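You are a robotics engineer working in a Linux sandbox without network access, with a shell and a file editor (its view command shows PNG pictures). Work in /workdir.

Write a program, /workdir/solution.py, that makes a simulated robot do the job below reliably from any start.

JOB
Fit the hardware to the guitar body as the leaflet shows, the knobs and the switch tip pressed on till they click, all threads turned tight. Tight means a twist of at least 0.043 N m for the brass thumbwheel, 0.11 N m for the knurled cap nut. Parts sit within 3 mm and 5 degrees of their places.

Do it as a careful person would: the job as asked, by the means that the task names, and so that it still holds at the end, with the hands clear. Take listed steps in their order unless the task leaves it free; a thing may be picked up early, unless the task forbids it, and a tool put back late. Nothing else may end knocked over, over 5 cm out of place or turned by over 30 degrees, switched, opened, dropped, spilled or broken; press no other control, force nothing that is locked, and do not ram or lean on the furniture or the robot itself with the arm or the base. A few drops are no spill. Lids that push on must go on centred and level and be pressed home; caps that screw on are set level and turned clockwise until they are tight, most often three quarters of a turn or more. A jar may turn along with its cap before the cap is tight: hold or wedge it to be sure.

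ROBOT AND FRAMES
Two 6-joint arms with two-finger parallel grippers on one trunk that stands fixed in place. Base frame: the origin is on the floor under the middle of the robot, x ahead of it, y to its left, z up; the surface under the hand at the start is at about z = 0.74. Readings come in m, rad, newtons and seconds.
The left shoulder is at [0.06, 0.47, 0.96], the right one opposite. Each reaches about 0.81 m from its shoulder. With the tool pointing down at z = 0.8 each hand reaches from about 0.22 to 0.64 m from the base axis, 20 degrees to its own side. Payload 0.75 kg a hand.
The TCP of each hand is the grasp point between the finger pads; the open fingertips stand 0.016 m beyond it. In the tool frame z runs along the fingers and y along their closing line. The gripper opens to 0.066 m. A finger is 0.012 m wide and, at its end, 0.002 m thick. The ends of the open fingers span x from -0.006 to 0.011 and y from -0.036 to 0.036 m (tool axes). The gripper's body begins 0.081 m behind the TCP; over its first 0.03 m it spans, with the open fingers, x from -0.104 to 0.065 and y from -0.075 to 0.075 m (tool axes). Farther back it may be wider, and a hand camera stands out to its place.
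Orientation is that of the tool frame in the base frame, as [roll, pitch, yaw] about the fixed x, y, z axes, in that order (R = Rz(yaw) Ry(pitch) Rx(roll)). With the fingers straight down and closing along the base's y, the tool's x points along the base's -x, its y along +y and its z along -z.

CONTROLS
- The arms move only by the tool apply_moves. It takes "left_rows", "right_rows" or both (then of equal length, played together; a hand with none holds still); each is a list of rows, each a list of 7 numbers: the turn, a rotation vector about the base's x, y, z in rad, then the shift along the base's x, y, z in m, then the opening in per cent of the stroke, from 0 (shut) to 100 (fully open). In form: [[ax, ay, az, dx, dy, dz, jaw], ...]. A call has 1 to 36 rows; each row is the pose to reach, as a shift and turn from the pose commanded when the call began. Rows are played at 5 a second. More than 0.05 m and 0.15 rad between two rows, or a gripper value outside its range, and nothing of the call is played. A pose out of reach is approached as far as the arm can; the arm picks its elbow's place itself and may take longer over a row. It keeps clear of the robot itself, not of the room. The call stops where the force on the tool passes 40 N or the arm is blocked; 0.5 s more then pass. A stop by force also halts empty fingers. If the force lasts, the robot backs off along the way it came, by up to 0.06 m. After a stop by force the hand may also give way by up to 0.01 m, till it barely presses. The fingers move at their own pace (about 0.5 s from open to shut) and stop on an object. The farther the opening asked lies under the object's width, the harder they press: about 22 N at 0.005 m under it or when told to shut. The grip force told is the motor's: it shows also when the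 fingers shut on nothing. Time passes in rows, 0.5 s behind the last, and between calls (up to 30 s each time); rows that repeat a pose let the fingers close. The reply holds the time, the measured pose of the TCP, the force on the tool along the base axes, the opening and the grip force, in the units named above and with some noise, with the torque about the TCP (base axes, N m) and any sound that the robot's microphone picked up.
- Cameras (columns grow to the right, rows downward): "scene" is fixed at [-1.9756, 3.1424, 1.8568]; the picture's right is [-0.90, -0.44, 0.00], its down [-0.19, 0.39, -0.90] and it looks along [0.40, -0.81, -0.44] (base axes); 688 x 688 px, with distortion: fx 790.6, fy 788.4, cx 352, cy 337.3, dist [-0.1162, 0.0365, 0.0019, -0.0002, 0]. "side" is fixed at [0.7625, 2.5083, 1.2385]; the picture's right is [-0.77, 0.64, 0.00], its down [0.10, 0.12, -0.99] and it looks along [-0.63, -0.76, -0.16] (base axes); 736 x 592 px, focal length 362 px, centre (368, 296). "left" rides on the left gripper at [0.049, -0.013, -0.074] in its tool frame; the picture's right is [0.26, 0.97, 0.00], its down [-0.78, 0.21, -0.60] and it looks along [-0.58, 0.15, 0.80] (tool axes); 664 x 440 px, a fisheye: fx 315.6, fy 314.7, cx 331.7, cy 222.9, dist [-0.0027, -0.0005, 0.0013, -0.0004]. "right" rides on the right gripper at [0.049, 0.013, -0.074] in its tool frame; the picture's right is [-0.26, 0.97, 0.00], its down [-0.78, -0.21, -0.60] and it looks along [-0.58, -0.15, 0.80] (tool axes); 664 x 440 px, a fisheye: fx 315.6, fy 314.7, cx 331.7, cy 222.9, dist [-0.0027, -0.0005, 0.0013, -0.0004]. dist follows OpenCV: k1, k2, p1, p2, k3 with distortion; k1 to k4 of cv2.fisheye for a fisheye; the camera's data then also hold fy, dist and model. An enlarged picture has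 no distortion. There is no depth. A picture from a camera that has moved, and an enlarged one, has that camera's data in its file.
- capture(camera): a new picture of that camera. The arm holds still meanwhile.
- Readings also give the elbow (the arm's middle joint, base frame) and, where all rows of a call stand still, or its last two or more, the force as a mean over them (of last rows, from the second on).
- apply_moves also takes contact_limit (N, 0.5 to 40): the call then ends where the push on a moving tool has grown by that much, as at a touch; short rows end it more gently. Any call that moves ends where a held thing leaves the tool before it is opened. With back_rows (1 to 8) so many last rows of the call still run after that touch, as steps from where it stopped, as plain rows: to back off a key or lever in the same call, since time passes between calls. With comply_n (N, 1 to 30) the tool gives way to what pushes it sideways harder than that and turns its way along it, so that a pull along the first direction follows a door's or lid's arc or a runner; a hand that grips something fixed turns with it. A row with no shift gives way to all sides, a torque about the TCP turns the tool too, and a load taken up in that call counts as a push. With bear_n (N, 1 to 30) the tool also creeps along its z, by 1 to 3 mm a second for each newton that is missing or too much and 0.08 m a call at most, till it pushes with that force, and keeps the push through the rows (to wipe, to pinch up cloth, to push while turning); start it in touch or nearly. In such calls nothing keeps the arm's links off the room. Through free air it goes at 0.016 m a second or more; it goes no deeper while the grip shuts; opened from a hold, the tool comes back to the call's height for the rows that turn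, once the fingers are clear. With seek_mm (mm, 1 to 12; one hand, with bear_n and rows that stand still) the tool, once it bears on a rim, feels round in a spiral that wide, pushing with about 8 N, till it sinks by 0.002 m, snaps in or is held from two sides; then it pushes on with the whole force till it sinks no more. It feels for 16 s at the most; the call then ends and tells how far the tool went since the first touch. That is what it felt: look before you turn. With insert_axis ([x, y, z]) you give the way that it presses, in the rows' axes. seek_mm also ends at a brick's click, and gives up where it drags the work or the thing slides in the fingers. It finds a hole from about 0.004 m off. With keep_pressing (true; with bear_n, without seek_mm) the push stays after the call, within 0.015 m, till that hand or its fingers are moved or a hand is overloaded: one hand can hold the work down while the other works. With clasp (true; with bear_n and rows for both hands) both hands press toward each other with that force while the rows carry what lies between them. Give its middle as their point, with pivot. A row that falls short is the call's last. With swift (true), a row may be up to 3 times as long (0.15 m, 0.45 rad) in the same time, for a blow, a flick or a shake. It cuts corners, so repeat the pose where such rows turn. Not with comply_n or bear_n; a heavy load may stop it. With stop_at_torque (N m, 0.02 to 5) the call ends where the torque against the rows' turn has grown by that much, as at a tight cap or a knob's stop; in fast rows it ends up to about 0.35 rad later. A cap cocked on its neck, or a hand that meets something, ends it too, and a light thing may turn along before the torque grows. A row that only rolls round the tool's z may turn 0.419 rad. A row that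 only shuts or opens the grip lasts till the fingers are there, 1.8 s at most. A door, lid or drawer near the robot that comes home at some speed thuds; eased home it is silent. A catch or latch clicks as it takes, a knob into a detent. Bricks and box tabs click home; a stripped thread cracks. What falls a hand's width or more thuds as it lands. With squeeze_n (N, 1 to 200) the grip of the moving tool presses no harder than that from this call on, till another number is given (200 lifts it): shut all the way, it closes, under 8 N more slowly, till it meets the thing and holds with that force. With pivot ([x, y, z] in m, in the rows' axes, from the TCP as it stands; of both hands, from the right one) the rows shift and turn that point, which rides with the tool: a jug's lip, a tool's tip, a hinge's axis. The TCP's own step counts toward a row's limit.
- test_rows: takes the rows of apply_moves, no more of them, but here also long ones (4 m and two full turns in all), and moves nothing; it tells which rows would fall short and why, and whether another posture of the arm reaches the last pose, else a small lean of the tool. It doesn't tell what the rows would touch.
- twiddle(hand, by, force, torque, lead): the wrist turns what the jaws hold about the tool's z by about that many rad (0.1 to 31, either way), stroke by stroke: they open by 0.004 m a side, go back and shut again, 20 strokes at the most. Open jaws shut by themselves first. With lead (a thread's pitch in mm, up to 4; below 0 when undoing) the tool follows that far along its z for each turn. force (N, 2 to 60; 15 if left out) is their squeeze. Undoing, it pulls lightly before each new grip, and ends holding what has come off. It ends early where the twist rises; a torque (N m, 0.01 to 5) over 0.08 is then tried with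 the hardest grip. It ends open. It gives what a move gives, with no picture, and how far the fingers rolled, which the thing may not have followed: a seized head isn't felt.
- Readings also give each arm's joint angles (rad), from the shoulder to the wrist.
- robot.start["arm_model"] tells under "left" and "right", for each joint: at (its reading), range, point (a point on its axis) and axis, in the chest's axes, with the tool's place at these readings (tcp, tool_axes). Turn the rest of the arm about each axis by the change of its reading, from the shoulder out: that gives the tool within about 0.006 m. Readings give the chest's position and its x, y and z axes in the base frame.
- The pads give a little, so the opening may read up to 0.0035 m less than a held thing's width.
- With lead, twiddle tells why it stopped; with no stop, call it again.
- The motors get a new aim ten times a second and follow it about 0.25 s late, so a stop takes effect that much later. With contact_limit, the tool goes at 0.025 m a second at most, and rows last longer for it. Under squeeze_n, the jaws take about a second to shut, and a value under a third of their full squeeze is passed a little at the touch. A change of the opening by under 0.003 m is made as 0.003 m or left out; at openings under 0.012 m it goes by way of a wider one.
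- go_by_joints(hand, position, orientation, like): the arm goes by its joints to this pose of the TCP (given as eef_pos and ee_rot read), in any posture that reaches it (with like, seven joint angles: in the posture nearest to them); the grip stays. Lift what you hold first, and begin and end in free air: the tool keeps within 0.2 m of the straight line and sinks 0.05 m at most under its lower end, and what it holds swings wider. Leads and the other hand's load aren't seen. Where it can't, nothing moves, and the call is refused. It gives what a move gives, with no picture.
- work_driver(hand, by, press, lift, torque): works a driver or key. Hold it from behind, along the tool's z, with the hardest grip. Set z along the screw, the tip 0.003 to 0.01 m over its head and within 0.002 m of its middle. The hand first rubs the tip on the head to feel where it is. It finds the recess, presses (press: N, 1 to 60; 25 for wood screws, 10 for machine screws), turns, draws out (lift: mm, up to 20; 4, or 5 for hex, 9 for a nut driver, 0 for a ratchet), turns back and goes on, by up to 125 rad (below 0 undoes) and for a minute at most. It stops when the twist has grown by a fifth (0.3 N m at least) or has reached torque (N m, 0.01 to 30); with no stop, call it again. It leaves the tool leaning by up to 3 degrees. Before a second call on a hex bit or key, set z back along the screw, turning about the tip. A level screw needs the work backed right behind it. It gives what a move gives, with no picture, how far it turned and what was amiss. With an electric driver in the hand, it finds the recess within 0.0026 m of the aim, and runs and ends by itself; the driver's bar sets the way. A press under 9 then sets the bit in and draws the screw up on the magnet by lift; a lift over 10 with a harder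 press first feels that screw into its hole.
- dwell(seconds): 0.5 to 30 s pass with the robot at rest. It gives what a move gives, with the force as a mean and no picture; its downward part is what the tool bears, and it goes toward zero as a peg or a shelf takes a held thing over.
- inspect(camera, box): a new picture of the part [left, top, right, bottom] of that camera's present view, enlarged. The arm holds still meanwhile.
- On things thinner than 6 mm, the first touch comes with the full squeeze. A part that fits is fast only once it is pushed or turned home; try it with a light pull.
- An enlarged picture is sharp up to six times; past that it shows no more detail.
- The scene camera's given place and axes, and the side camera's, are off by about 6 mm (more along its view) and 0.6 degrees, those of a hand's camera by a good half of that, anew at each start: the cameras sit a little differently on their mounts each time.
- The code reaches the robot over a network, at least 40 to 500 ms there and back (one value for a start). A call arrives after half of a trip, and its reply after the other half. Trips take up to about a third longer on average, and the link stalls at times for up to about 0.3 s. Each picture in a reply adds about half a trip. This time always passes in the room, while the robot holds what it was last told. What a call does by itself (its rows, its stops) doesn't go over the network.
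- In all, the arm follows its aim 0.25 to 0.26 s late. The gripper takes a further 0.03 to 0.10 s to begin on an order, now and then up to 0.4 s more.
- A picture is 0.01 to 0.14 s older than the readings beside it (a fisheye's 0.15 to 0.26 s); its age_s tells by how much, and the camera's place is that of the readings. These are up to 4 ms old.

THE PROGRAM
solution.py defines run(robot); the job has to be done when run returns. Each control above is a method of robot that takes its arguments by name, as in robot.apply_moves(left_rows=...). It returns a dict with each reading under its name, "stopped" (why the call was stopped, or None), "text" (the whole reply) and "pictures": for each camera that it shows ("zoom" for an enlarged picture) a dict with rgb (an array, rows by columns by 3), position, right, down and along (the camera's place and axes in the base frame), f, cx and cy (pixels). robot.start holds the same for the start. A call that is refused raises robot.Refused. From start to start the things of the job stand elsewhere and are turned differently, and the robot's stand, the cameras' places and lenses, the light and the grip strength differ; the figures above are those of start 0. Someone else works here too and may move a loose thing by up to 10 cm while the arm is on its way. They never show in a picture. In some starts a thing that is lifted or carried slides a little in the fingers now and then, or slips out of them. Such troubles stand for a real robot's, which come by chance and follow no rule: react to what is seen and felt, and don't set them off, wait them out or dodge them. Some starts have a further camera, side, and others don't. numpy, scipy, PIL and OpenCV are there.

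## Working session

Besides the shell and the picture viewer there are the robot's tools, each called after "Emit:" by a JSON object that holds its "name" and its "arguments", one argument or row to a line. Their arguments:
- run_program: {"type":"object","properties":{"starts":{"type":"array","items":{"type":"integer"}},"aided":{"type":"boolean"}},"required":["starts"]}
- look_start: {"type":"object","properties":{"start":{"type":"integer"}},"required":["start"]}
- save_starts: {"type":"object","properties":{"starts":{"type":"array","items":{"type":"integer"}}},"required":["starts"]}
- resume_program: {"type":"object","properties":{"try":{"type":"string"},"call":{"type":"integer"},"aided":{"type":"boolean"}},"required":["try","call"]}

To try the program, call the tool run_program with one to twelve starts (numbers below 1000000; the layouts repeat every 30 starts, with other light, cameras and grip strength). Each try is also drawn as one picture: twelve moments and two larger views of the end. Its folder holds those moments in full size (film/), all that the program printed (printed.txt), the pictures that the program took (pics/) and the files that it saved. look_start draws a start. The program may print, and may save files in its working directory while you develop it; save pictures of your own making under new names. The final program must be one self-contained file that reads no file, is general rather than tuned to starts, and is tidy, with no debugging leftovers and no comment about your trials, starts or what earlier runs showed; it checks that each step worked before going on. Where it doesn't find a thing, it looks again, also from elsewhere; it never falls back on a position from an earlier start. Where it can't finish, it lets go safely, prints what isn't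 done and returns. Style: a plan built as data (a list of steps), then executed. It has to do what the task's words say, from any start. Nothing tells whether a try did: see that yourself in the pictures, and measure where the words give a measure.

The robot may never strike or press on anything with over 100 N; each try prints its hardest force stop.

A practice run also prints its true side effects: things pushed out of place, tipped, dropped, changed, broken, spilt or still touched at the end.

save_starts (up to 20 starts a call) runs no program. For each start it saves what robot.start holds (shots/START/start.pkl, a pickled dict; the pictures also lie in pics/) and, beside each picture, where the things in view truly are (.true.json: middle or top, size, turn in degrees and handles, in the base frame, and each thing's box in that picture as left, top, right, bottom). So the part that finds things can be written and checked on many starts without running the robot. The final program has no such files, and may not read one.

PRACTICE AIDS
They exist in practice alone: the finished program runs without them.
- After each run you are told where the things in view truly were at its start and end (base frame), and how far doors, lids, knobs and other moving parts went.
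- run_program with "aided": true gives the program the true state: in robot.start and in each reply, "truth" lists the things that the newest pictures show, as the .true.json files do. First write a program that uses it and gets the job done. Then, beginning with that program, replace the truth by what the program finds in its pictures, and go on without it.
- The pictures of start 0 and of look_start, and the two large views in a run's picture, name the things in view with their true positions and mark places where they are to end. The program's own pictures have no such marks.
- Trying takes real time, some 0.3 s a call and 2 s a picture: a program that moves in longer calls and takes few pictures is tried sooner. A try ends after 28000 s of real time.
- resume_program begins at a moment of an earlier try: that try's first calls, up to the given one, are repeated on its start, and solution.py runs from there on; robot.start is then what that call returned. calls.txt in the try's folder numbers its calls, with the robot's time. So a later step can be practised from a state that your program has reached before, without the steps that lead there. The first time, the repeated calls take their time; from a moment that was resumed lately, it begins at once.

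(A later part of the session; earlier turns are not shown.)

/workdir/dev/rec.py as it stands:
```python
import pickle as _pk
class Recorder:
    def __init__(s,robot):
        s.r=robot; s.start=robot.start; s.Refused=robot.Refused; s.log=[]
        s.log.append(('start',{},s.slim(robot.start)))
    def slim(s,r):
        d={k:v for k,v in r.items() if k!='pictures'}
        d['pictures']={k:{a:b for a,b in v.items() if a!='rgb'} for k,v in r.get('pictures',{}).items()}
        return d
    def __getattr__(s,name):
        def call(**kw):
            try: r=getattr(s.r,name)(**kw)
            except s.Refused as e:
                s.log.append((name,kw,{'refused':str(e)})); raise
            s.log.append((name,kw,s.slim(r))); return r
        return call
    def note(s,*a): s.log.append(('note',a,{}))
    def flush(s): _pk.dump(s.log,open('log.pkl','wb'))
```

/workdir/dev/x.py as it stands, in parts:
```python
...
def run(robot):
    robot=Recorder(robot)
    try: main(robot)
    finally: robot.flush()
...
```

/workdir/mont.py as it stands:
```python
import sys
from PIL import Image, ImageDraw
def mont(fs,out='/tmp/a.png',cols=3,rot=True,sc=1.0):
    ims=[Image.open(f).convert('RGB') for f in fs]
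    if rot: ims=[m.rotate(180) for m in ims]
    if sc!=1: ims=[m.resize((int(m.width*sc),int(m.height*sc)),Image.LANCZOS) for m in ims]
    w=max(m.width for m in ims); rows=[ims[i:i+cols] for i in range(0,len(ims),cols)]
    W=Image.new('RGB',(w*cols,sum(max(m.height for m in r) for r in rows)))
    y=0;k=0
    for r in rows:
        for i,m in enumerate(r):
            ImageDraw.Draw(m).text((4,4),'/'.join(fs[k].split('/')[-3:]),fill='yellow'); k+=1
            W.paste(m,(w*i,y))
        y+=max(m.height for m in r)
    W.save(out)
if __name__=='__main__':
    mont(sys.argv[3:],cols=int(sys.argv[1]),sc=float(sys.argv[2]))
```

```bash
cd /workdir; sed -i 's/^    robot=Recorder(robot)$/    robot=Recorder(robot); import sys; sys.stdout=open("out.txt","w",buffering=1)/' dev/x.py; c(){ sed 's/(\[0.56[0-9], -0.06.*//; s/ stops so far.*//' | cut -c1-175; }; echo 240; sed -n '5,12p' runs/013_start240/printed.txt | c; echo 60; sed -n '5,12p' runs/013_start60/printed.txt | c; echo 150;  sed -n '5,12p' runs/013_start150/printed.txt | c; echo 120;  sed -n '5,19p' runs/013_start120/printed.txt | c; echo 210;  sed -n '5,20p' runs/013_start210/printed.txt | c
python3 mont.py 4 0.45 $(ls runs/013_start240/pics/*zoom.png | sed -n '4,5p') $(ls runs/013_start90/pics/*zoom.png | sed -n '4,8p;13,17p')
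```

```text
240
gripped t32 tool [ 493.8 -350.2  772.4] [ 0.   0.2 17.2] F [-0.9 -0.2  0.2] [0.0, -0.03, -0.05] w 18.8 25.3  
seen [-0.2 -0.3 -0.1  1.   0.7 -0.2]
h -0.006 miss [-1.4 -0.2 -3.7 -0.7  5.2  1.5] t46 tool [ 533.  -129.4  815.1] [ 0.  -0.1 34.3] F [ 0.9 -0.2  4.7] [-0.01, 0.04, -0.03] w 0.0 19.8  
h -0.012 miss [-1.5 -0.4 -9.6 -6.7 12.3 -4.9] t48 tool [ 533.2 -129.3  815. ] [ 0.2 -0.6 34.7] F [ 1.5  1.3 11. ] [-0.08, 0.15, -0.03] w 0.0 19.9  
h -0.02 miss [ -2.8  -1.3 -17.5 -14.7  21.2   0.7] t50 tool [ 534.4 -128.4  814.8] [ 0.5 -1.2 34.3] F [-8.4 -6.3 14.4] [-0.11, 0.12, 0.05] w 0.0 19.8  
    ([0.492, -0.351, 0.759], 60.0, 0, [0.756, 0.763]) 
sq 200 turned 5.59 lag 11 t62 tool [ 532.  -130.2  815.2] [  -0.     0.2 -122.9] F [ 1.1  0.5 -0.1] [0.0, 0.01, 0.02] w 0.0 19.3  
    ([0.492, -0.351, 0.759], 60.0, 0, [0.756, 0.763]) 
60
gripped t32 tool [ 494.8 -350.7  771.4] [-0.3  0.2 17.3] F [-1.9 -0.5 -0.3] [0.05, -0.05, 0.03] w 18.3 25.1  
seen [-0.3 -0.2 -0.5  0.2  0.6  0.5]
h -0.006 miss [-0.6 -0.6 -6.  -2.2  3.7  0.1] t41 tool [ 532.8 -128.5  816. ] [-0.2 -0.  34.5] F [ 0.  -0.9  8.1] [-0.05, 0.13, -0.06] w 18.3 24.4  
h -0.012 miss [-1.9 -1.3 -1.6 -6.   9.6  0.2] t43 tool [ 534.2 -127.8  805.6] [-0.1 -0.4 34.5] F [4.9 4.3 0.8] [0.03, 0.0, -0.01] w 18.3 25.0  
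h -0.02 miss [-2.5 -1.5 -6.2 -7.  11.3  0.5] t45 tool [ 534.7 -127.6  802.2] [-0.1 -0.5 34.4] F [2.1 1.  9.8] [-0.08, 0.16, -0.03] w 18.3 25.0  
    ([0.533, -0.13, 0.79], 80.0, 0, [0.787, 0.794]) 
sq 200 turned 5.59 lag 9 t66 tool [ 531.1 -130.   801.2] [  -0.1   -0.3 -122.7] F [5.7 4.1 2.8] [-0.04, 0.11, 0.02] w 19.5 25.0  
    ([0.533, -0.13, 0.79], 119.0, 0, [0.786, 0.793]) 
150
gripped t43 tool [ 495.3 -349.7  772.3] [ 0.3 -0.1 17.3] F [-0.2  0.6 -0.3] [-0.02, 0.06, -0.03] w 18.9 33.2  
seen [-0.1 -0.3 -0.2 -0.7 -0.8  0.8]
h -0.006 miss [-1.1 -0.1 -3.1 -2.9  8.2  0.7] t58 tool [ 534.2 -128.7  814.2] [ 0.3 -0.6 34.5] F [-0.3  0.9  1.2] [-0.03, 0.04, 0.03] w 18.9 32.7  
h -0.012 miss [-0.3 -0.1 -2.7 -1.   3.5 -0. ] t60 tool [ 533.4 -128.7  807.9] [ 0.3 -0.3 34.5] F [-2.7 -3.   1.3] [0.01, 0.07, 0.05] w 18.9 32.9  
h -0.02 miss [-0.4 -0.5 -5.8 -3.4  5.5  0.5] t62 tool [ 533.5 -128.3  802.9] [ 0.4 -0.5 34.5] F [1.  0.6 6. ] [-0.13, 0.09, 0.0] w 18.5 32.8  
    ([0.533, -0.13, 0.79], 85.0, 0, [0.787, 0.794]) 
sq 200 turned 5.59 lag 5 t83 tool [ 531.  -130.1  803.2] [   0.1    0.2 -123.1] F [-4.1 -2.2 -0.3] [0.0, -0.14, 0.06] w 19.2 33.4  
    ([0.533, -0.13, 0.79], 125.0, 0, [0.786, 0.793]) 
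120
gripped t40 tool [345.8 -45.6 760.7] [-0.   0.2 45.8] F [-0.3 -1.7  0.7] [0.06, 0.0, -0.01] w 21.3 31.7  
seen [-0.2  0.2 -0.  -0.6 -0.5  0.8]
    ([0.46, -0.136, 0.809], -98.0, 0, [0.801, 0.818]) 
h -0.006 miss [-1.5 -1.2 -2.1 -6.9  7.1  0.9] t52 tool [ 462.7 -131.8  812.8] [ 0.2 -0.3 34.4] F [0.7 1.1 2.7] [0.0, -0.02, -0.02] w 21.3 31.9  
h -0.012 miss [-1.7 -0.9 -1.8 -8.7  8.4 -0.6] t53 tool [ 462.8 -132.1  806.5] [ 0.3 -0.4 34.5] F [1.  2.6 2. ] [0.0, 0.06, 0.03] w 21.3 31.6  
h -0.02 miss [ -2.2  -1.3  -9.5 -10.9  11.7   0.6] t55 tool [ 463.3 -131.7  806.2] [ 0.3 -0.6 34.4] F [-1.9 -1.5 12.1] [-0.09, 0.16, 0.03] w 21.3 32.3  
    ([0.462, -0.134, 0.795], -98.0, 1, [0.786, 0.803]) 
h -0.03 miss [ -3.4  -2.2  13.8 -13.6  16.   -1.1] t57 tool [ 464.5 -130.8  802.8] [ 0.4 -0.9 34.5] F [-6.4 -5.4 21.9] [-0.2, 0.26, 0.02] w 21.3 31.8  heard: snap
    ([0.462, -0.134, 0.794], -100.0, 1, [0.785, 0.802]) 
h -0.04 miss [ -5.1  -3.6  20.8 -16.6  24.8  -0.3] t59 tool [ 466.2 -129.4  795.9] [ 0.4 -1.4 34.5] F [-10.4  -9.7  28.8] [-0.43, 0.37, 0.0] w 20.2 32.0  
    ([0.462, -0.134, 0.794], -101.0, 0, [0.785, 0.802]) 
h -0.055 miss [ -4.7  -3.4  20.5 -16.6  24.8  -0.3] t61 tool [ 465.8 -129.6  796.2] [ 0.4 -1.4 34.5] F [-1.  -1.5  2. ] [0.09, -0.02, -0.01] w 20.2 32.2 stopped in row 3 (righ
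    ([0.462, -0.134, 0.794], -101.0, 0, [0.785, 0.802]) 
h -0.07 miss [ -5.   -3.5  20.7 -16.   27.5  -0.2] t63 tool [ 466.1 -129.5  796. ] [ 0.4 -1.6 34.4] F [-7.  -4.6 17.5] [-0.19, 0.42, 0.01] w 20.2 32.0 
    ([0.462, -0.134, 0.794], -101.0, 0, [0.785, 0.802]) 
210
gripped t31 tool [ 414.1 -456.7  759.3] [ 0.   0.2 17.8] F [0.4 0.9 0. ] [-0.02, 0.07, 0.01] w 17.2 27.2  
seen [ 0.  -0.2 -0.2 -0.1 -1.6  0.6]
h -0.006 miss [-0.7 -0.6 -3.2 -1.3  4.6 -2.6] t43 tool [ 528.7 -174.9  822.2] [-0.1 -0.2 35.1] F [1.8 1.2 8.6] [-0.01, 0.11, 0.01] w 16.5 27.5  
h -0.012 miss [-1.  -0.7 -8.8 -3.   7.1 -1.4] t45 tool [ 529.  -174.8  821.8] [-0.  -0.3 35.1] F [-1.3 -0.8 11.6] [-0.07, 0.15, -0.02] w 16.5 27.4  
h -0.02 miss [ -1.7  -0.8 -15.1  -5.8  11.3  -2. ] t47 tool [ 529.8 -174.7  820.1] [ 0.1 -0.6 35.1] F [-4.2 -3.1 15.1] [-0.11, 0.18, 0.01] w 16.5 27.0  
    ([0.529, -0.176, 0.811], 170.0, 0, [0.804, 0.817]) 
sq 200 turned 5.59 lag 13 t57 tool [ 527.6 -175.5  818.7] [  -0.1   -0.  -126.2] F [2.4 1.  0.1] [0.04, 0.0, 0.1] w 17.2 27.1  
    ([0.529, -0.176, 0.81], -150.0, 0, [0.803, 0.817]) 
sq 200 turned 5.59 lag 9 t69 tool [ 525.7 -177.1  817. ] [  -0.7   -0.1 -126.5] F [-0.6 -0.3  0.2] [0.09, 0.08, 0.05] w 16.8 27.1  
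    ([0.528, -0.176, 0.809], -111.0, 0, [0.802, 0.816]) 
sq 200 turned 5.59 lag 10 t80 tool [ 526.3 -175.1  815.9] [  -0.1   -0.  -126.2] F [ 1.4  0.9 -0.3] [0.05, 0.08, 0.05] w 15.8 27.1  
    ([0.527, -0.176, 0.808], -77.0, 0, [0.801, 0.815]) 
sq 200 turned 5.59 lag 6 t92 tool [ 526.5 -175.4  816.7] [  -0.2   -0.2 -126.4] F [2.  0.4 0.9] [0.03, 0.04, 0.02] w 16.5 27.3  
    ([0.527, -0.176, 0.807], -37.0, 0, [0.8, 0.814]) 
sq 5 turned 0.69 lag 5 t101 tool [ 526.8 -176.5  816. ] [-0.3  0.  -6.2] F [-1.5 -0.8  0.5] [0.04, -0.08, 0.03] w 17.8 5.7  
    ([0.527, -0.176, 0.807], -68.0, 0, [0.8, 0.814]) 
```

View /tmp/a.png

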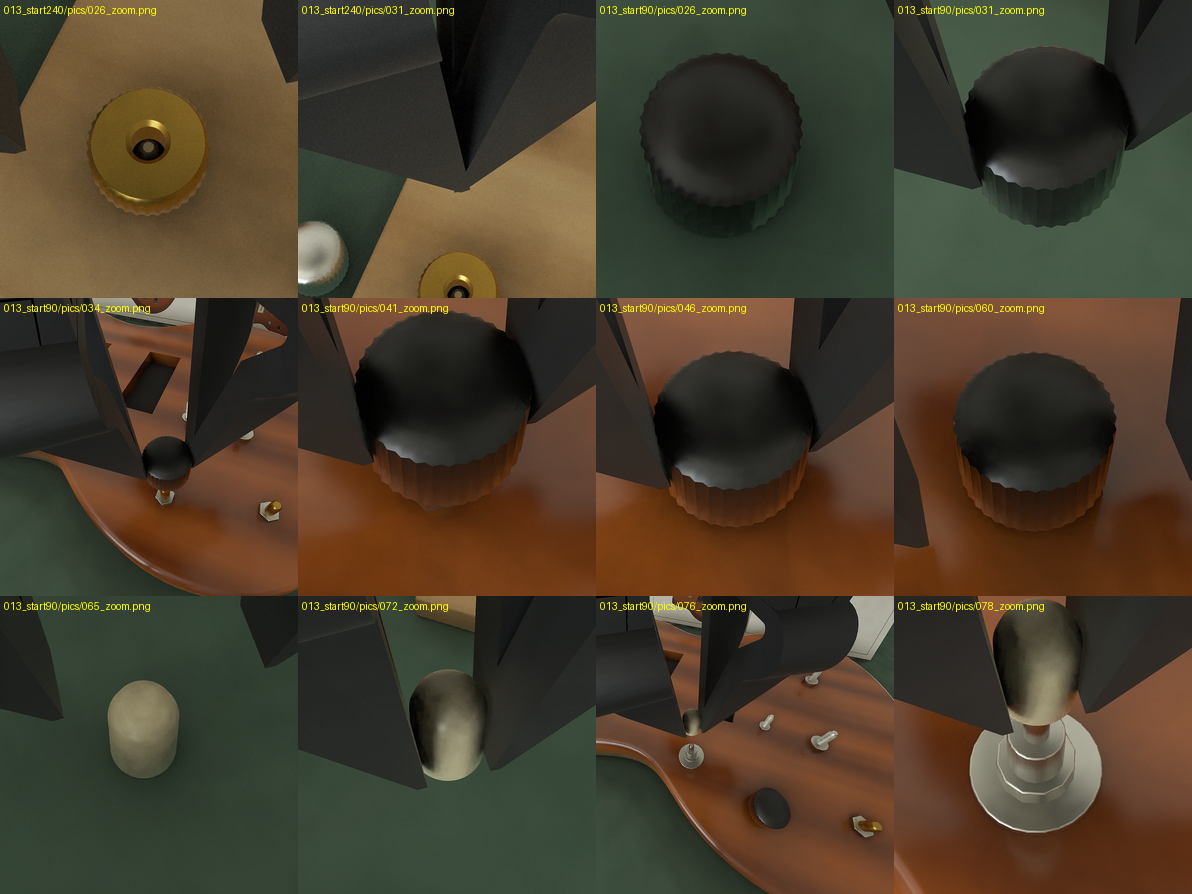

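```bash
cd /workdir && ls && cat mk.sh && wc -l src/* dev/*.py && cat src/00_head.py src/10_picture.py
```

```text
__pycache__
ba0.pkl
ba0.py
ba1.pkl
ba1.py
dev
fing.pkl
fing.py
fing2.py
fing3.py
mk.sh
mont.py
outl.py
pics
runs
shots
solution.py
src
start0
summ.py
summ2.py
t1.pkl
t1.py
t2.py
t3.py
t4.py
t5.py
top.npy
#!/bin/sh
cd /workdir; cat src/*.py dev/rec.py dev/x.py dev/$1.py > solution.py; python3 -m py_compile solution.py
  103 src/00_head.py
  255 src/10_picture.py
   45 src/20_hand.py
  111 src/30_guitar.py
   46 src/40_kin.py
  156 src/50_arm.py
   62 src/60_world.py
   69 dev/base.py
   27 dev/e1.py
   51 dev/e2.py
   21 dev/e3.py
   23 dev/e4.py
   65 dev/e5.py
   18 dev/rec.py
   34 dev/util.py
   89 dev/vis.py
   64 dev/x.py
 1239 total
"""Fit the hardware to the guitar body, following the leaflet.

All lengths are in metres unless they are multiplied by MM; poses are 4 x 4 matrices.
"""
from dataclasses import dataclass, field

import cv2
import numpy as np
from scipy.ndimage import gaussian_filter1d
from scipy.spatial.transform import Rotation

MM = 0.001
DEG = np.pi / 180
X, Y, Z = np.eye(3)
DOWN = np.diag([-1.0, 1.0, -1.0])
TABLE_Z = 0.74


class Trouble(Exception):
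    """A step did not work out."""


# ---------------------------------------------------------------- geometry

def unit(v):
    v = np.asarray(v, float)
    return v / np.maximum(np.linalg.norm(v, axis=-1, keepdims=True), 1e-12)


def norm(v):
    return float(np.linalg.norm(v))


def turn(vector):
    """Rotation matrix of a rotation vector."""
    return cv2.Rodrigues(np.array(vector, float))[0]


def turn_vector(matrix):
    return Rotation.from_matrix(matrix[:3, :3]).as_rotvec()


def turn_onto(a, b):
    """The shortest rotation that takes the direction a to the direction b."""
    axis = np.cross(unit(a), unit(b))
    return turn(unit(axis) * np.arctan2(norm(axis), unit(a) @ unit(b)))


def angle_between(a, b):
    return float(np.arccos(np.clip(unit(a) @ unit(b), -1, 1)))


def wrap(angle):
    return (angle + np.pi) % (2 * np.pi) - np.pi


def pose(place=(0, 0, 0), rotation=None):
    out = np.eye(4)
    out[:3, 3] = place
    if rotation is not None:
        out[:3, :3] = rotation[:3, :3]
    return out


def flat_pose(x, y, z, yaw=0.0):
    return pose((x, y, z), turn(Z * yaw))


def yaw_of(frame):
    return float(np.arctan2(frame[1, 0], frame[0, 0]))


def inverse(frame):
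    return pose(-frame[:3, :3].T @ frame[:3, 3], frame[:3, :3].T)


def carry(frame, points):
    return np.asarray(points, float) @ frame[:3, :3].T + frame[:3, 3]


def nudged(frame, step):
    """The frame shifted by step[:3] and turned about its own origin by step[3:], in outer axes."""
    return pose(frame[:3, 3] + step[:3], turn(step[3:]) @ frame[:3, :3])


def difference(target, frame):
    """The step with which nudged() takes the frame to the target."""
    return np.r_[target[:3, 3] - frame[:3, 3], turn_vector(target[:3, :3] @ frame[:3, :3].T)]


def raised(frame, height):
    return pose(frame[:3, 3] + Z * height, frame)


def circle(centre, radius, angles):
    out = np.c_[np.cos(angles), np.sin(angles), np.zeros(len(angles))]
    return np.asarray(centre, float) + radius * out


def around(count):
    return np.arange(count) * 2 * np.pi / count


# ---------------------------------------------------------------- pictures and edge fitting

class Lens:
    """A pinhole or fisheye projection between camera coordinates and pixels."""

    def __init__(self, data):
        self.focal = np.array([data["f"], data.get("fy", data["f"])], float)
        self.centre = np.array([data["cx"], data["cy"]], float) - 0.5
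        self.fisheye = np.array(data["dist"][:4]) if data.get("model") == "fisheye" else None
        self.size = np.array(data["rgb"].shape[1::-1])

    def bend(self, angle):
        return 1 + angle ** 2 * np.polyval(self.fisheye[::-1], angle ** 2)

    def pixels(self, points):
        points = np.atleast_2d(points)
        if self.fisheye is None:
            scale = 1 / np.maximum(points[:, 2], 1e-4)
        else:
            radius = np.maximum(np.hypot(points[:, 0], points[:, 1]), 1e-9)
            angle = np.arctan2(radius, points[:, 2])
            scale = angle * self.bend(angle) / radius
        return points[:, :2] * scale[:, None] * self.focal + self.centre

    def rays(self, pixels):
        flat = (np.atleast_2d(pixels) - self.centre) / self.focal
        if self.fisheye is None:
            return unit(np.c_[flat, np.ones(len(flat))])
        radius = np.maximum(np.hypot(*flat.T), 1e-9)
        angle = radius / self.bend(radius / self.bend(radius))
        return np.c_[flat * (np.sin(angle) / radius)[:, None], np.cos(angle)]

    def shows(self, pixels, margin=4):
        return ((pixels > margin) & (pixels < self.size - 1 - margin)).all(1)


class Picture(Lens):
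    """A picture with the place of its camera and the solids (camera frame) that block its view."""

    def __init__(self, data, camera=None, blockers=()):
        super().__init__(data)
        self.image = np.asarray(data["rgb"], np.float32)[..., :3]
        self.camera = camera
        self.blockers = list(blockers)
        self.zoom = self.focal[0] / 315

    def colours(self, pixels, image=None):
        pixels = pixels.astype(np.float32)
        return cv2.remap(self.image if image is None else image, pixels[..., 0], pixels[..., 1],
                         cv2.INTER_LINEAR, borderMode=cv2.BORDER_REPLICATE)

    def blocked(self, points, margin=0.012):
        out = points[:, 2] < 0.01
        for solid in self.blockers:
            out |= behind(points, solid, margin)
        return out


def outline_of(points):
    """Indices, in order, of the camera-frame points that make the outline of their convex hull."""
    flat = points[:, :2] / np.maximum(points[:, 2:], 1e-3)
    return cv2.convexHull((flat * 1000).astype(np.float32), returnPoints=False).ravel()


def behind(points, solid, margin):
    """Which points appear inside a convex solid's outline, widened by an angle."""
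    corners = solid[outline_of(solid)]
    walls = unit(np.cross(corners, np.roll(corners, -1, 0)))
    walls *= np.sign(walls @ corners.mean(0))[:, None]
    return (unit(points) @ walls.T).min(1) > -margin


@dataclass
class Edges:
    """Points on edges, with the direction of each edge, its outer side and the colour inside it.

    A colour of zero stands for any contrast."""
    points: np.ndarray
    along: np.ndarray
    outward: np.ndarray
    colour: np.ndarray

    def __add__(self, other):
        return Edges(*(np.vstack(pair) for pair in zip(vars(self).values(), vars(other).values())))

    def only(self, keep):
        return Edges(*(column[keep] for column in vars(self).values()))

    def seen_from(self, frame):
        rotation = frame[:3, :3].T
        return Edges(carry(frame, self.points), self.along @ rotation, self.outward @ rotation,
                     self.colour)


ANY = (0, 0, 0)
BRIGHT = (0, 0.2, 0.8)
DARK = (-0.7, -0.3, 0)
GOLD = (0, 1, -0.6)
NO_EDGES = Edges(*np.zeros((4, 0, 3)))


def line_edges(start, end, outward, count, colour, spare=0.08):
    start, end = np.asarray(start, float), np.asarray(end, float)
    points = start + np.linspace(spare, 1 - spare, count)[:, None] * (end - start)
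    return Edges(points, *(np.tile(np.asarray(v, float), (count, 1))
                           for v in (unit(end - start), outward, colour)))


def ring_edges(centre, radius, angles, colour):
    outward = circle((0, 0, 0), 1, angles)
    return Edges(circle(centre, radius, angles), np.cross(Z, outward), outward,
                 np.tile(np.asarray(colour, float), (len(angles), 1)))


def silhouette_edges(solid, frame, count, colour):
    """The outline of a convex solid whose pose in the camera frame is given."""
    seen = carry(frame, solid)
    order = outline_of(seen)
    order = np.r_[order, order[0]]
    run = np.r_[0, np.cumsum(np.linalg.norm(np.diff(unit(seen[order]), axis=0), axis=1))]
    spots = (np.arange(count) + 0.5) / count * run[-1]
    side = np.searchsorted(run, spots) - 1
    share = (spots - run[side]) / (run[side + 1] - run[side])
    start, end = solid[order[side]], solid[order[side + 1]]
    points = start + share[:, None] * (end - start)
    outward = unit(np.cross(end - start, points - inverse(frame)[:3, 3]))
    outward *= np.sign(((points - solid.mean(0)) * outward).sum(1))[:, None]
    return Edges(points, unit(end - start), outward, np.tile(np.asarray(colour, float), (count, 1)))


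def project_edges(picture, edges):
    """Of camera-frame edges: which are in view, their pixels and their outward picture normals."""
    pixels = picture.pixels(edges.points)
    along = unit(picture.pixels(edges.points + 1e-4 * edges.along) - pixels)
    normals = np.c_[along[:, 1], -along[:, 0]]
    outward = picture.pixels(edges.points + 1e-4 * edges.outward) - pixels
    normals[(outward * normals).sum(1) < 0] *= -1
    keep = picture.shows(pixels) & ~picture.blocked(edges.points)
    return keep, pixels, normals


def edge_response(slopes, colour):
    """How strongly colour slopes (outward; edge, sample, channel) look like the wanted edges."""
    signed = -np.einsum("nsc,nc->ns", slopes, colour)
    free = ~colour.any(1)
    return np.where(free[:, None], np.linalg.norm(slopes, axis=2) / 1.7, signed)


def find_edges(picture, pixels, normals, colour, reach):
    """The offset along each normal of the best edge within reach, and its strength."""
    blur = max(1.0, picture.zoom / 4)
    half = int(np.ceil(reach + 3 * blur))
    steps = np.arange(-half, half + 1.0)
    sideways = np.c_[-normals[:, 1], normals[:, 0]]
    profile = sum(picture.colours((pixels + side * sideways)[:, None]
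                                  + steps[:, None] * normals[:, None]) for side in (-1, 0, 1)) / 3
    response = edge_response(gaussian_filter1d(profile, blur, axis=1, order=1, mode="nearest"), colour)
    response *= blur
    middle = response[:, 1:-1]
    peak = (middle >= response[:, 2:]) & (middle > response[:, :-2]) & (abs(steps[1:-1]) <= reach)
    merit = peak * np.sqrt(np.maximum(middle, 0)) * np.exp(-0.7 * (steps[1:-1] / reach) ** 2)
    best, row = merit.argmax(1) + 1, np.arange(len(pixels))
    before, top, after = (response[row, best + k] for k in (-1, 0, 1))
    fine = 0.5 * (before - after) / np.minimum(before - 2 * top + after, -1e-6)
    return steps[best] + np.clip(fine, -1, 1), np.where(merit.max(1) > 0, top, 0)


def best_shift(picture, edges, span, clip=10.0):
    """The turn of the view, within an angle, that best lays camera-frame edges on the picture."""
    keep, pixels, normals = project_edges(picture, edges)
    if keep.sum() < 6:
        return np.eye(3), -np.inf
    pixels, normals, colour = pixels[keep], normals[keep], edges.colour[keep]
    reach = span * picture.focal[0]
    blur = max(1.0, reach / 22)
    smooth = cv2.GaussianBlur(picture.image, (0, 0), blur)
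    grid = np.linspace(-reach, reach, 2 * int(reach / blur) + 1)
    shifts = np.stack(np.meshgrid(grid, grid), -1).reshape(-1, 2)
    spots = pixels[:, None] + shifts
    slopes = (picture.colours(spots + blur * normals[:, None], smooth)
              - picture.colours(spots - blur * normals[:, None], smooth)) / 2
    merit = np.clip(edge_response(slopes, colour), -0.3 * clip, clip).mean(0)
    middle = pixels.mean(0)
    return (turn_onto(picture.rays(middle)[0], picture.rays(middle + shifts[merit.argmax()])[0]),
            float(merit.max()))


@dataclass
class Fit:
    """A fitted pose (camera frame), the information that the picture gave on it, and its merit."""
    frame: np.ndarray
    information: np.ndarray
    matched: int
    share: float


def fit_edges(picture, edges_at, start, expected, spread, reaches, faint=4.0):
    """Fit a pose in the camera frame to the picture's edges.

    edges_at(frame) gives the thing's edges in its own frame; expected and spread are the mean and
    covariance (of a nudge) known beforehand; reaches are the search widths in unenlarged pixels."""
    prior = np.linalg.inv(spread)
    frame, information, close = start, np.zeros((6, 6)), np.zeros(0, bool)
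    grain = 0.3 * max(1.0, picture.zoom / 2)
    for reach in reaches:
        edges = edges_at(frame)
        keep, pixels, normals = project_edges(picture, edges.seen_from(frame))
        if keep.sum() < 4:
            return Fit(frame, np.zeros((6, 6)), 0, 0.0)
        edges, pixels, normals = edges.only(keep), pixels[keep], normals[keep]
        reach = max(2.0, reach * picture.zoom)
        offset, strength = find_edges(picture, pixels, normals, edges.colour, reach)
        found = pixels + offset[:, None] * normals
        trust = np.clip(strength / faint - 0.5, 0, 1)

        def misses(trial):
            return ((picture.pixels(carry(trial, edges.points)) - found) * normals).sum(1)

        for _ in range(3):
            miss = misses(frame)
            slope = np.stack([misses(nudged(frame, 1e-6 * e)) - miss for e in np.eye(6)], 1) / 1e-6
            weight = trust / (1 + (miss / max(1.3 * grain, 0.2 * reach)) ** 2) / (2 * grain) ** 2
            information = slope.T @ (slope * weight[:, None])
            pull = slope.T @ (weight * miss) + prior @ difference(frame, expected)
            frame = nudged(frame, -np.linalg.solve(information + prior, pull))
        close = (trust > 0.3) & (abs(misses(frame)) < 3.5 * grain)
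    return Fit(frame, information, int(close.sum()), float(close.mean()))


def spread_of(shift, tilt, axes=None):
    """Covariance of a nudge from its standard deviations along and about the given axes."""
    spread = np.diag(np.r_[np.broadcast_to(shift, 3), np.broadcast_to(tilt, 3)] ** 2)
    both = np.kron(np.eye(2), np.eye(3) if axes is None else axes[:3, :3])
    return both @ spread @ both.T


def lock_on(picture, edges_at, guess, span, spread, good=0.8):
    """Fit a pose that is only roughly known: turned by up to the span and somewhat off in distance."""
    middle = carry(guess, edges_at(guess).points.mean(0))
    trials = []
    for roll in np.arange(-1, 1.01, 2.5 * DEG / span)[::1] * span if span > 2.5 * DEG else [0.0]:
        for scale in (-0.3 * span, 0, 0.3 * span) if span > 2.5 * DEG else [0.0]:
            frame = pose(middle * scale, turn(unit(middle) * roll)) @ guess
            swing, merit = best_shift(picture, edges_at(frame).seen_from(frame), span)
            trials.append((merit, pose(rotation=swing) @ frame))
    best = None
    for _, frame in sorted(trials, key=lambda trial: -trial[0])[:4]:
        fit = fit_edges(picture, edges_at, frame, guess, spread, (5, 4, 3, 2, 1.5, 1, 0.7))
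        if best is None or fit.matched > best.matched:
            best = fit
        if best.share > good:
            break
    return best
```

```bash
cd /workdir && cat src/20_hand.py src/30_guitar.py src/40_kin.py
```

```text
# ---------------------------------------------------------------- the hand and its camera

FINGER_TIP = 15 * MM
FINGER_SOLIDS = [np.array(corners) * MM for corners in (
    [(-1, 0, 15), (9, 0, 15), (9, 2, 15), (-30, 8, -58), (-30, 16, -58), (16, 17, -22),
     (21, 4, -38), (21, 24, -42)],
    [(27, 5, -45), (27, 26, -45), (27, 5, -57), (27, 28, -59), (15, 5, -64), (15, 36, -64),
     (-30, 8, -66), (-30, 36, -66), (21, 4, -38), (21, 24, -40)])]


def finger_solids(width):
    """Convex pieces of both fingers in the tool frame."""
    return [(solid + Y * width / 2) * (1, side, 1) for side in (1, -1) for solid in FINGER_SOLIDS]


def finger_edges(camera_side, width):
    """The finger edges that stand out against the table in the hand's camera."""
    dim = (-0.3, -1, 0)
    out = NO_EDGES
    for side in (1, -1):
        def at(x, y, z):
            return x * MM, side * (y * MM + width / 2), z * MM
        out += line_edges(at(-0.99, 0, 14.49), at(-13.94, 3.64, -21), -X, 10, dim, 0.05)
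        out += line_edges(at(-0.99, 0, 14.49), at(8.9, 0, 14.55), Z, 6, dim, 0.2)
        out += line_edges(at(8.9, 2.02, 14.55), at(14.5, 14.8, -13.9), (1, side, 0), 10, dim, 0.06)
    return out


def calibrate_mount(picture, mount, width):
    """The camera's true place on the hand, from where the fingers appear in its picture."""
    edges = finger_edges(np.sign(mount[1, 3]), width)
    seen = edges.seen_from(inverse(mount))
    _, _, normals = project_edges(picture, seen)
    grid = np.arange(-10, 11) * MM
    shifts = np.stack(np.meshgrid(grid, grid, grid), -1).reshape(-1, 3)
    spots = picture.pixels((seen.points[:, None] + shifts).reshape(-1, 3)).reshape(len(normals), -1, 2)
    smooth = cv2.GaussianBlur(picture.image[..., 1], (0, 0), 2)
    slope = (picture.colours(spots + normals[:, None], smooth)
             - picture.colours(spots - normals[:, None], smooth)) / 2
    start = pose(shifts[np.minimum(abs(slope), 5).sum(0).argmax()]) @ inverse(mount)
    fit = fit_edges(picture, lambda frame: edges, start, inverse(mount),
                    spread_of(3 * MM, 0.35 * DEG), (4, 2, 2), faint=3.0)
    return inverse(fit.frame), fit


# ---------------------------------------------------------------- the guitar body
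# Its frame lies on the top face in the middle of the bridge pickup's cavity, y toward the neck.

BODY_HEIGHT = 42 * MM
BODY_OUTLINE = np.array([
    (0, -190), (-40, -186), (-75, -176), (-105, -160), (-130, -134), (-144, -104), (-148, -75),
    (-145, -45), (-135, -15), (-120, 12), (-105, 40), (-100, 62), (-103, 85), (-111, 115),
    (-118, 145), (-116, 168), (-105, 183), (-88, 188), (-75, 175), (-66, 161), (-48, 159),
    (-29, 173), (28, 176), (45, 170), (62, 178), (72, 203), (85, 218), (103, 217), (118, 203),
    (126, 170), (122, 135), (110, 105), (99, 65), (101, 35), (118, 3), (135, -27), (146, -55),
    (147, -80), (140, -115), (125, -142), (100, -163), (60, -181), (30, -188)]) * MM
CAVITY_HALF = np.array([43.45, 17.95]) * MM
CAVITY_DEPTH = 14 * MM
CAVITIES = {"bridge cavity": np.array([0, 0, 0]) * MM, "neck cavity": np.array([0, 84, 0]) * MM}
POCKET_HALF, POCKET_START = 28 * MM, 114 * MM


@dataclass
class Pin:
    """An upright pin on the body: a base (flange or nut) with a shaft that ends in a small flat."""
    place: np.ndarray
    base_radius: float
    base_height: float
    radius: float
    height: float
    flat: float
    kind: str


def _pin(x, y, kind, *sizes):
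    return Pin(np.array([x, y, 0]) * MM, *(np.array(sizes) * MM), kind)


PINS = {
    "near post": _pin(-37, -48, "screw", 4.92, 1.24, 2.5, 19.05, 1.47),
    "far post": _pin(37, -48, "screw", 4.92, 1.24, 2.5, 19.05, 1.47),
    "near stud": _pin(-41, -94, "screw", 6.94, 4.73, 3.0, 24.05, 2.06),
    "far stud": _pin(41, -94, "screw", 6.94, 4.73, 3.0, 24.05, 2.06),
    "first shaft": _pin(-108, -52, "pot", 6.42, 2.78, 3.0, 14.0, 2.2),
    "second shaft": _pin(-96, -116, "pot", 6.42, 2.78, 3.0, 14.0, 2.2),
    "lever": _pin(-88, 10, "switch", 10.87, 0.82, 2.0, 23.1, 1.16),
}


def pin_solids(pin):
    """Convex pieces of a pin that can hide what lies behind them."""
    pieces = [(pin.radius, pin.base_height, pin.height)]
    if pin.kind == "switch":
        pieces += [(7 * MM, pin.base_height, 6 * MM), (5 * MM, pin.base_height, 14 * MM)]
    return [np.vstack([circle(pin.place + Z * z, radius, around(12)) for z in (low, high)])
            for radius, low, high in pieces]


def pin_edges(pin, eye):
    """The edges of a pin's base, and those of its shaft, seen from a place."""
    base, top = pin.place + Z * pin.base_height, pin.place + Z * pin.height
    away = np.arctan2(*(pin.place - eye)[1::-1])
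    if pin.kind == "pot":
        corners = circle(base, pin.base_radius, around(6))
        foot = sum((line_edges(a, b, unit((a + b) / 2 - base), 2, BRIGHT, 0.3)
                    for a, b in zip(corners, np.roll(corners, -1, 0))), NO_EDGES)
        return foot, ring_edges(top, pin.flat, around(12), GOLD)
    foot = ring_edges(base, pin.base_radius, around(20 if pin.kind == "switch" else 12), BRIGHT)
    shaft = ring_edges(top, pin.flat, away + np.array([-0.5, 0, 0.5]), BRIGHT)
    if pin.kind == "screw":
        for side in circle((0, 0, 0), 1, away + np.array([-1, 1]) * np.pi / 2):
            rim = pin.place + pin.radius * side
            shaft += line_edges(rim + Z * pin.height * 0.55, rim + Z * pin.height * 0.85, side, 3,
                                BRIGHT, 0)
    return foot, shaft


def cavity_edges(place):
    out = NO_EDGES
    for axis, count in ((0, 8), (1, 12)):
        normal, along = np.eye(3)[axis], np.eye(3)[1 - axis] * CAVITY_HALF[1 - axis]
        for side in (1, -1):
            middle = place + side * normal * CAVITY_HALF[axis]
            out += line_edges(middle - along, middle + along, side * normal, count, DARK)
    return out


def guitar_edges(frame, covered=(), solids=()):
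    """The body's visible edges at a pose in the camera frame.

    covered names the features that parts cover; solids (body frame) hide what is behind them."""
    eye = inverse(frame)[:3, 3]
    low, high, hiding = NO_EDGES, NO_EDGES, list(solids)
    for name, place in CAVITIES.items():
        if name not in covered:
            low += cavity_edges(place)
    for name, pin in PINS.items():
        foot, shaft = pin_edges(pin, eye)
        low += foot
        if name not in covered:
            high += shaft
    pocket = np.array([POCKET_HALF, POCKET_START, 0])
    low += line_edges(pocket * (-1, 1, 1), pocket, -Y, 8, ANY)
    for side in (1, -1):
        low += line_edges(pocket * (side, 1, 1), pocket * (side, 1, 1) + Y * 40 * MM, X * side, 4, ANY)

    def clear(edges, pieces):
        seen = carry(frame, edges.points)
        hidden = np.zeros(len(seen), bool)
        for piece in pieces:
            hidden |= behind(seen, carry(frame, piece), 0.004)
        return edges.only(~hidden)

    return clear(low, hiding + [s for pin in PINS.values() for s in pin_solids(pin)]) + clear(high, hiding)


# ---------------------------------------------------------------- arm kinematics

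MOVING_JOINTS = [0, 1, 3, 4, 5, 6]


class Chain:
    """The six joints of an arm, from the model that the robot gives at the start."""

    def __init__(self, model, chest):
        def column(name):
            return np.array(model[name], float)[MOVING_JOINTS]
        self.at, self.limits, self.axes = column("at"), column("range"), unit(column("axis"))
        self.points = carry(chest, column("point"))
        self.axes = self.axes @ chest[:3, :3].T
        self.tool = chest @ pose(model["tcp"], Rotation.from_matrix(np.transpose(model["tool_axes"])).as_matrix())
        self.shoulder = self.points[1]

    def links(self, joints):
        """The tool's pose, and every joint's axis and a point on it."""
        frame, axes, points = np.eye(4), np.zeros((6, 3)), np.zeros((6, 3))
        for i in range(6):
            axes[i], points[i] = frame[:3, :3] @ self.axes[i], carry(frame, self.points[i])
            rotation = turn(self.axes[i] * (joints[i] - self.at[i]))
            frame = frame @ pose(self.points[i] - rotation @ self.points[i], rotation)
        return frame @ self.tool, axes, points

    def forward(self, joints):
        return self.links(joints)[0]

    def jacobian(self, joints):
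        tool, axes, points = self.links(joints)
        return np.c_[np.cross(axes, tool[:3, 3] - points), axes].T

    def solve(self, target, joints):
        """The joint angles for a pose, nearest to the given ones, and how far they miss it."""
        joints = np.array(joints, float)
        for _ in range(50):
            miss = difference(target, self.forward(joints))
            if abs(miss).max() < 1e-6:
                break
            slope = self.jacobian(joints)
            step = np.linalg.solve(slope.T @ slope + 1e-6 * np.eye(6), slope.T @ miss)
            joints = np.clip(joints + step * min(1, 0.3 / abs(step).max()), *self.limits.T)
        return joints, float(abs(miss).max())
```

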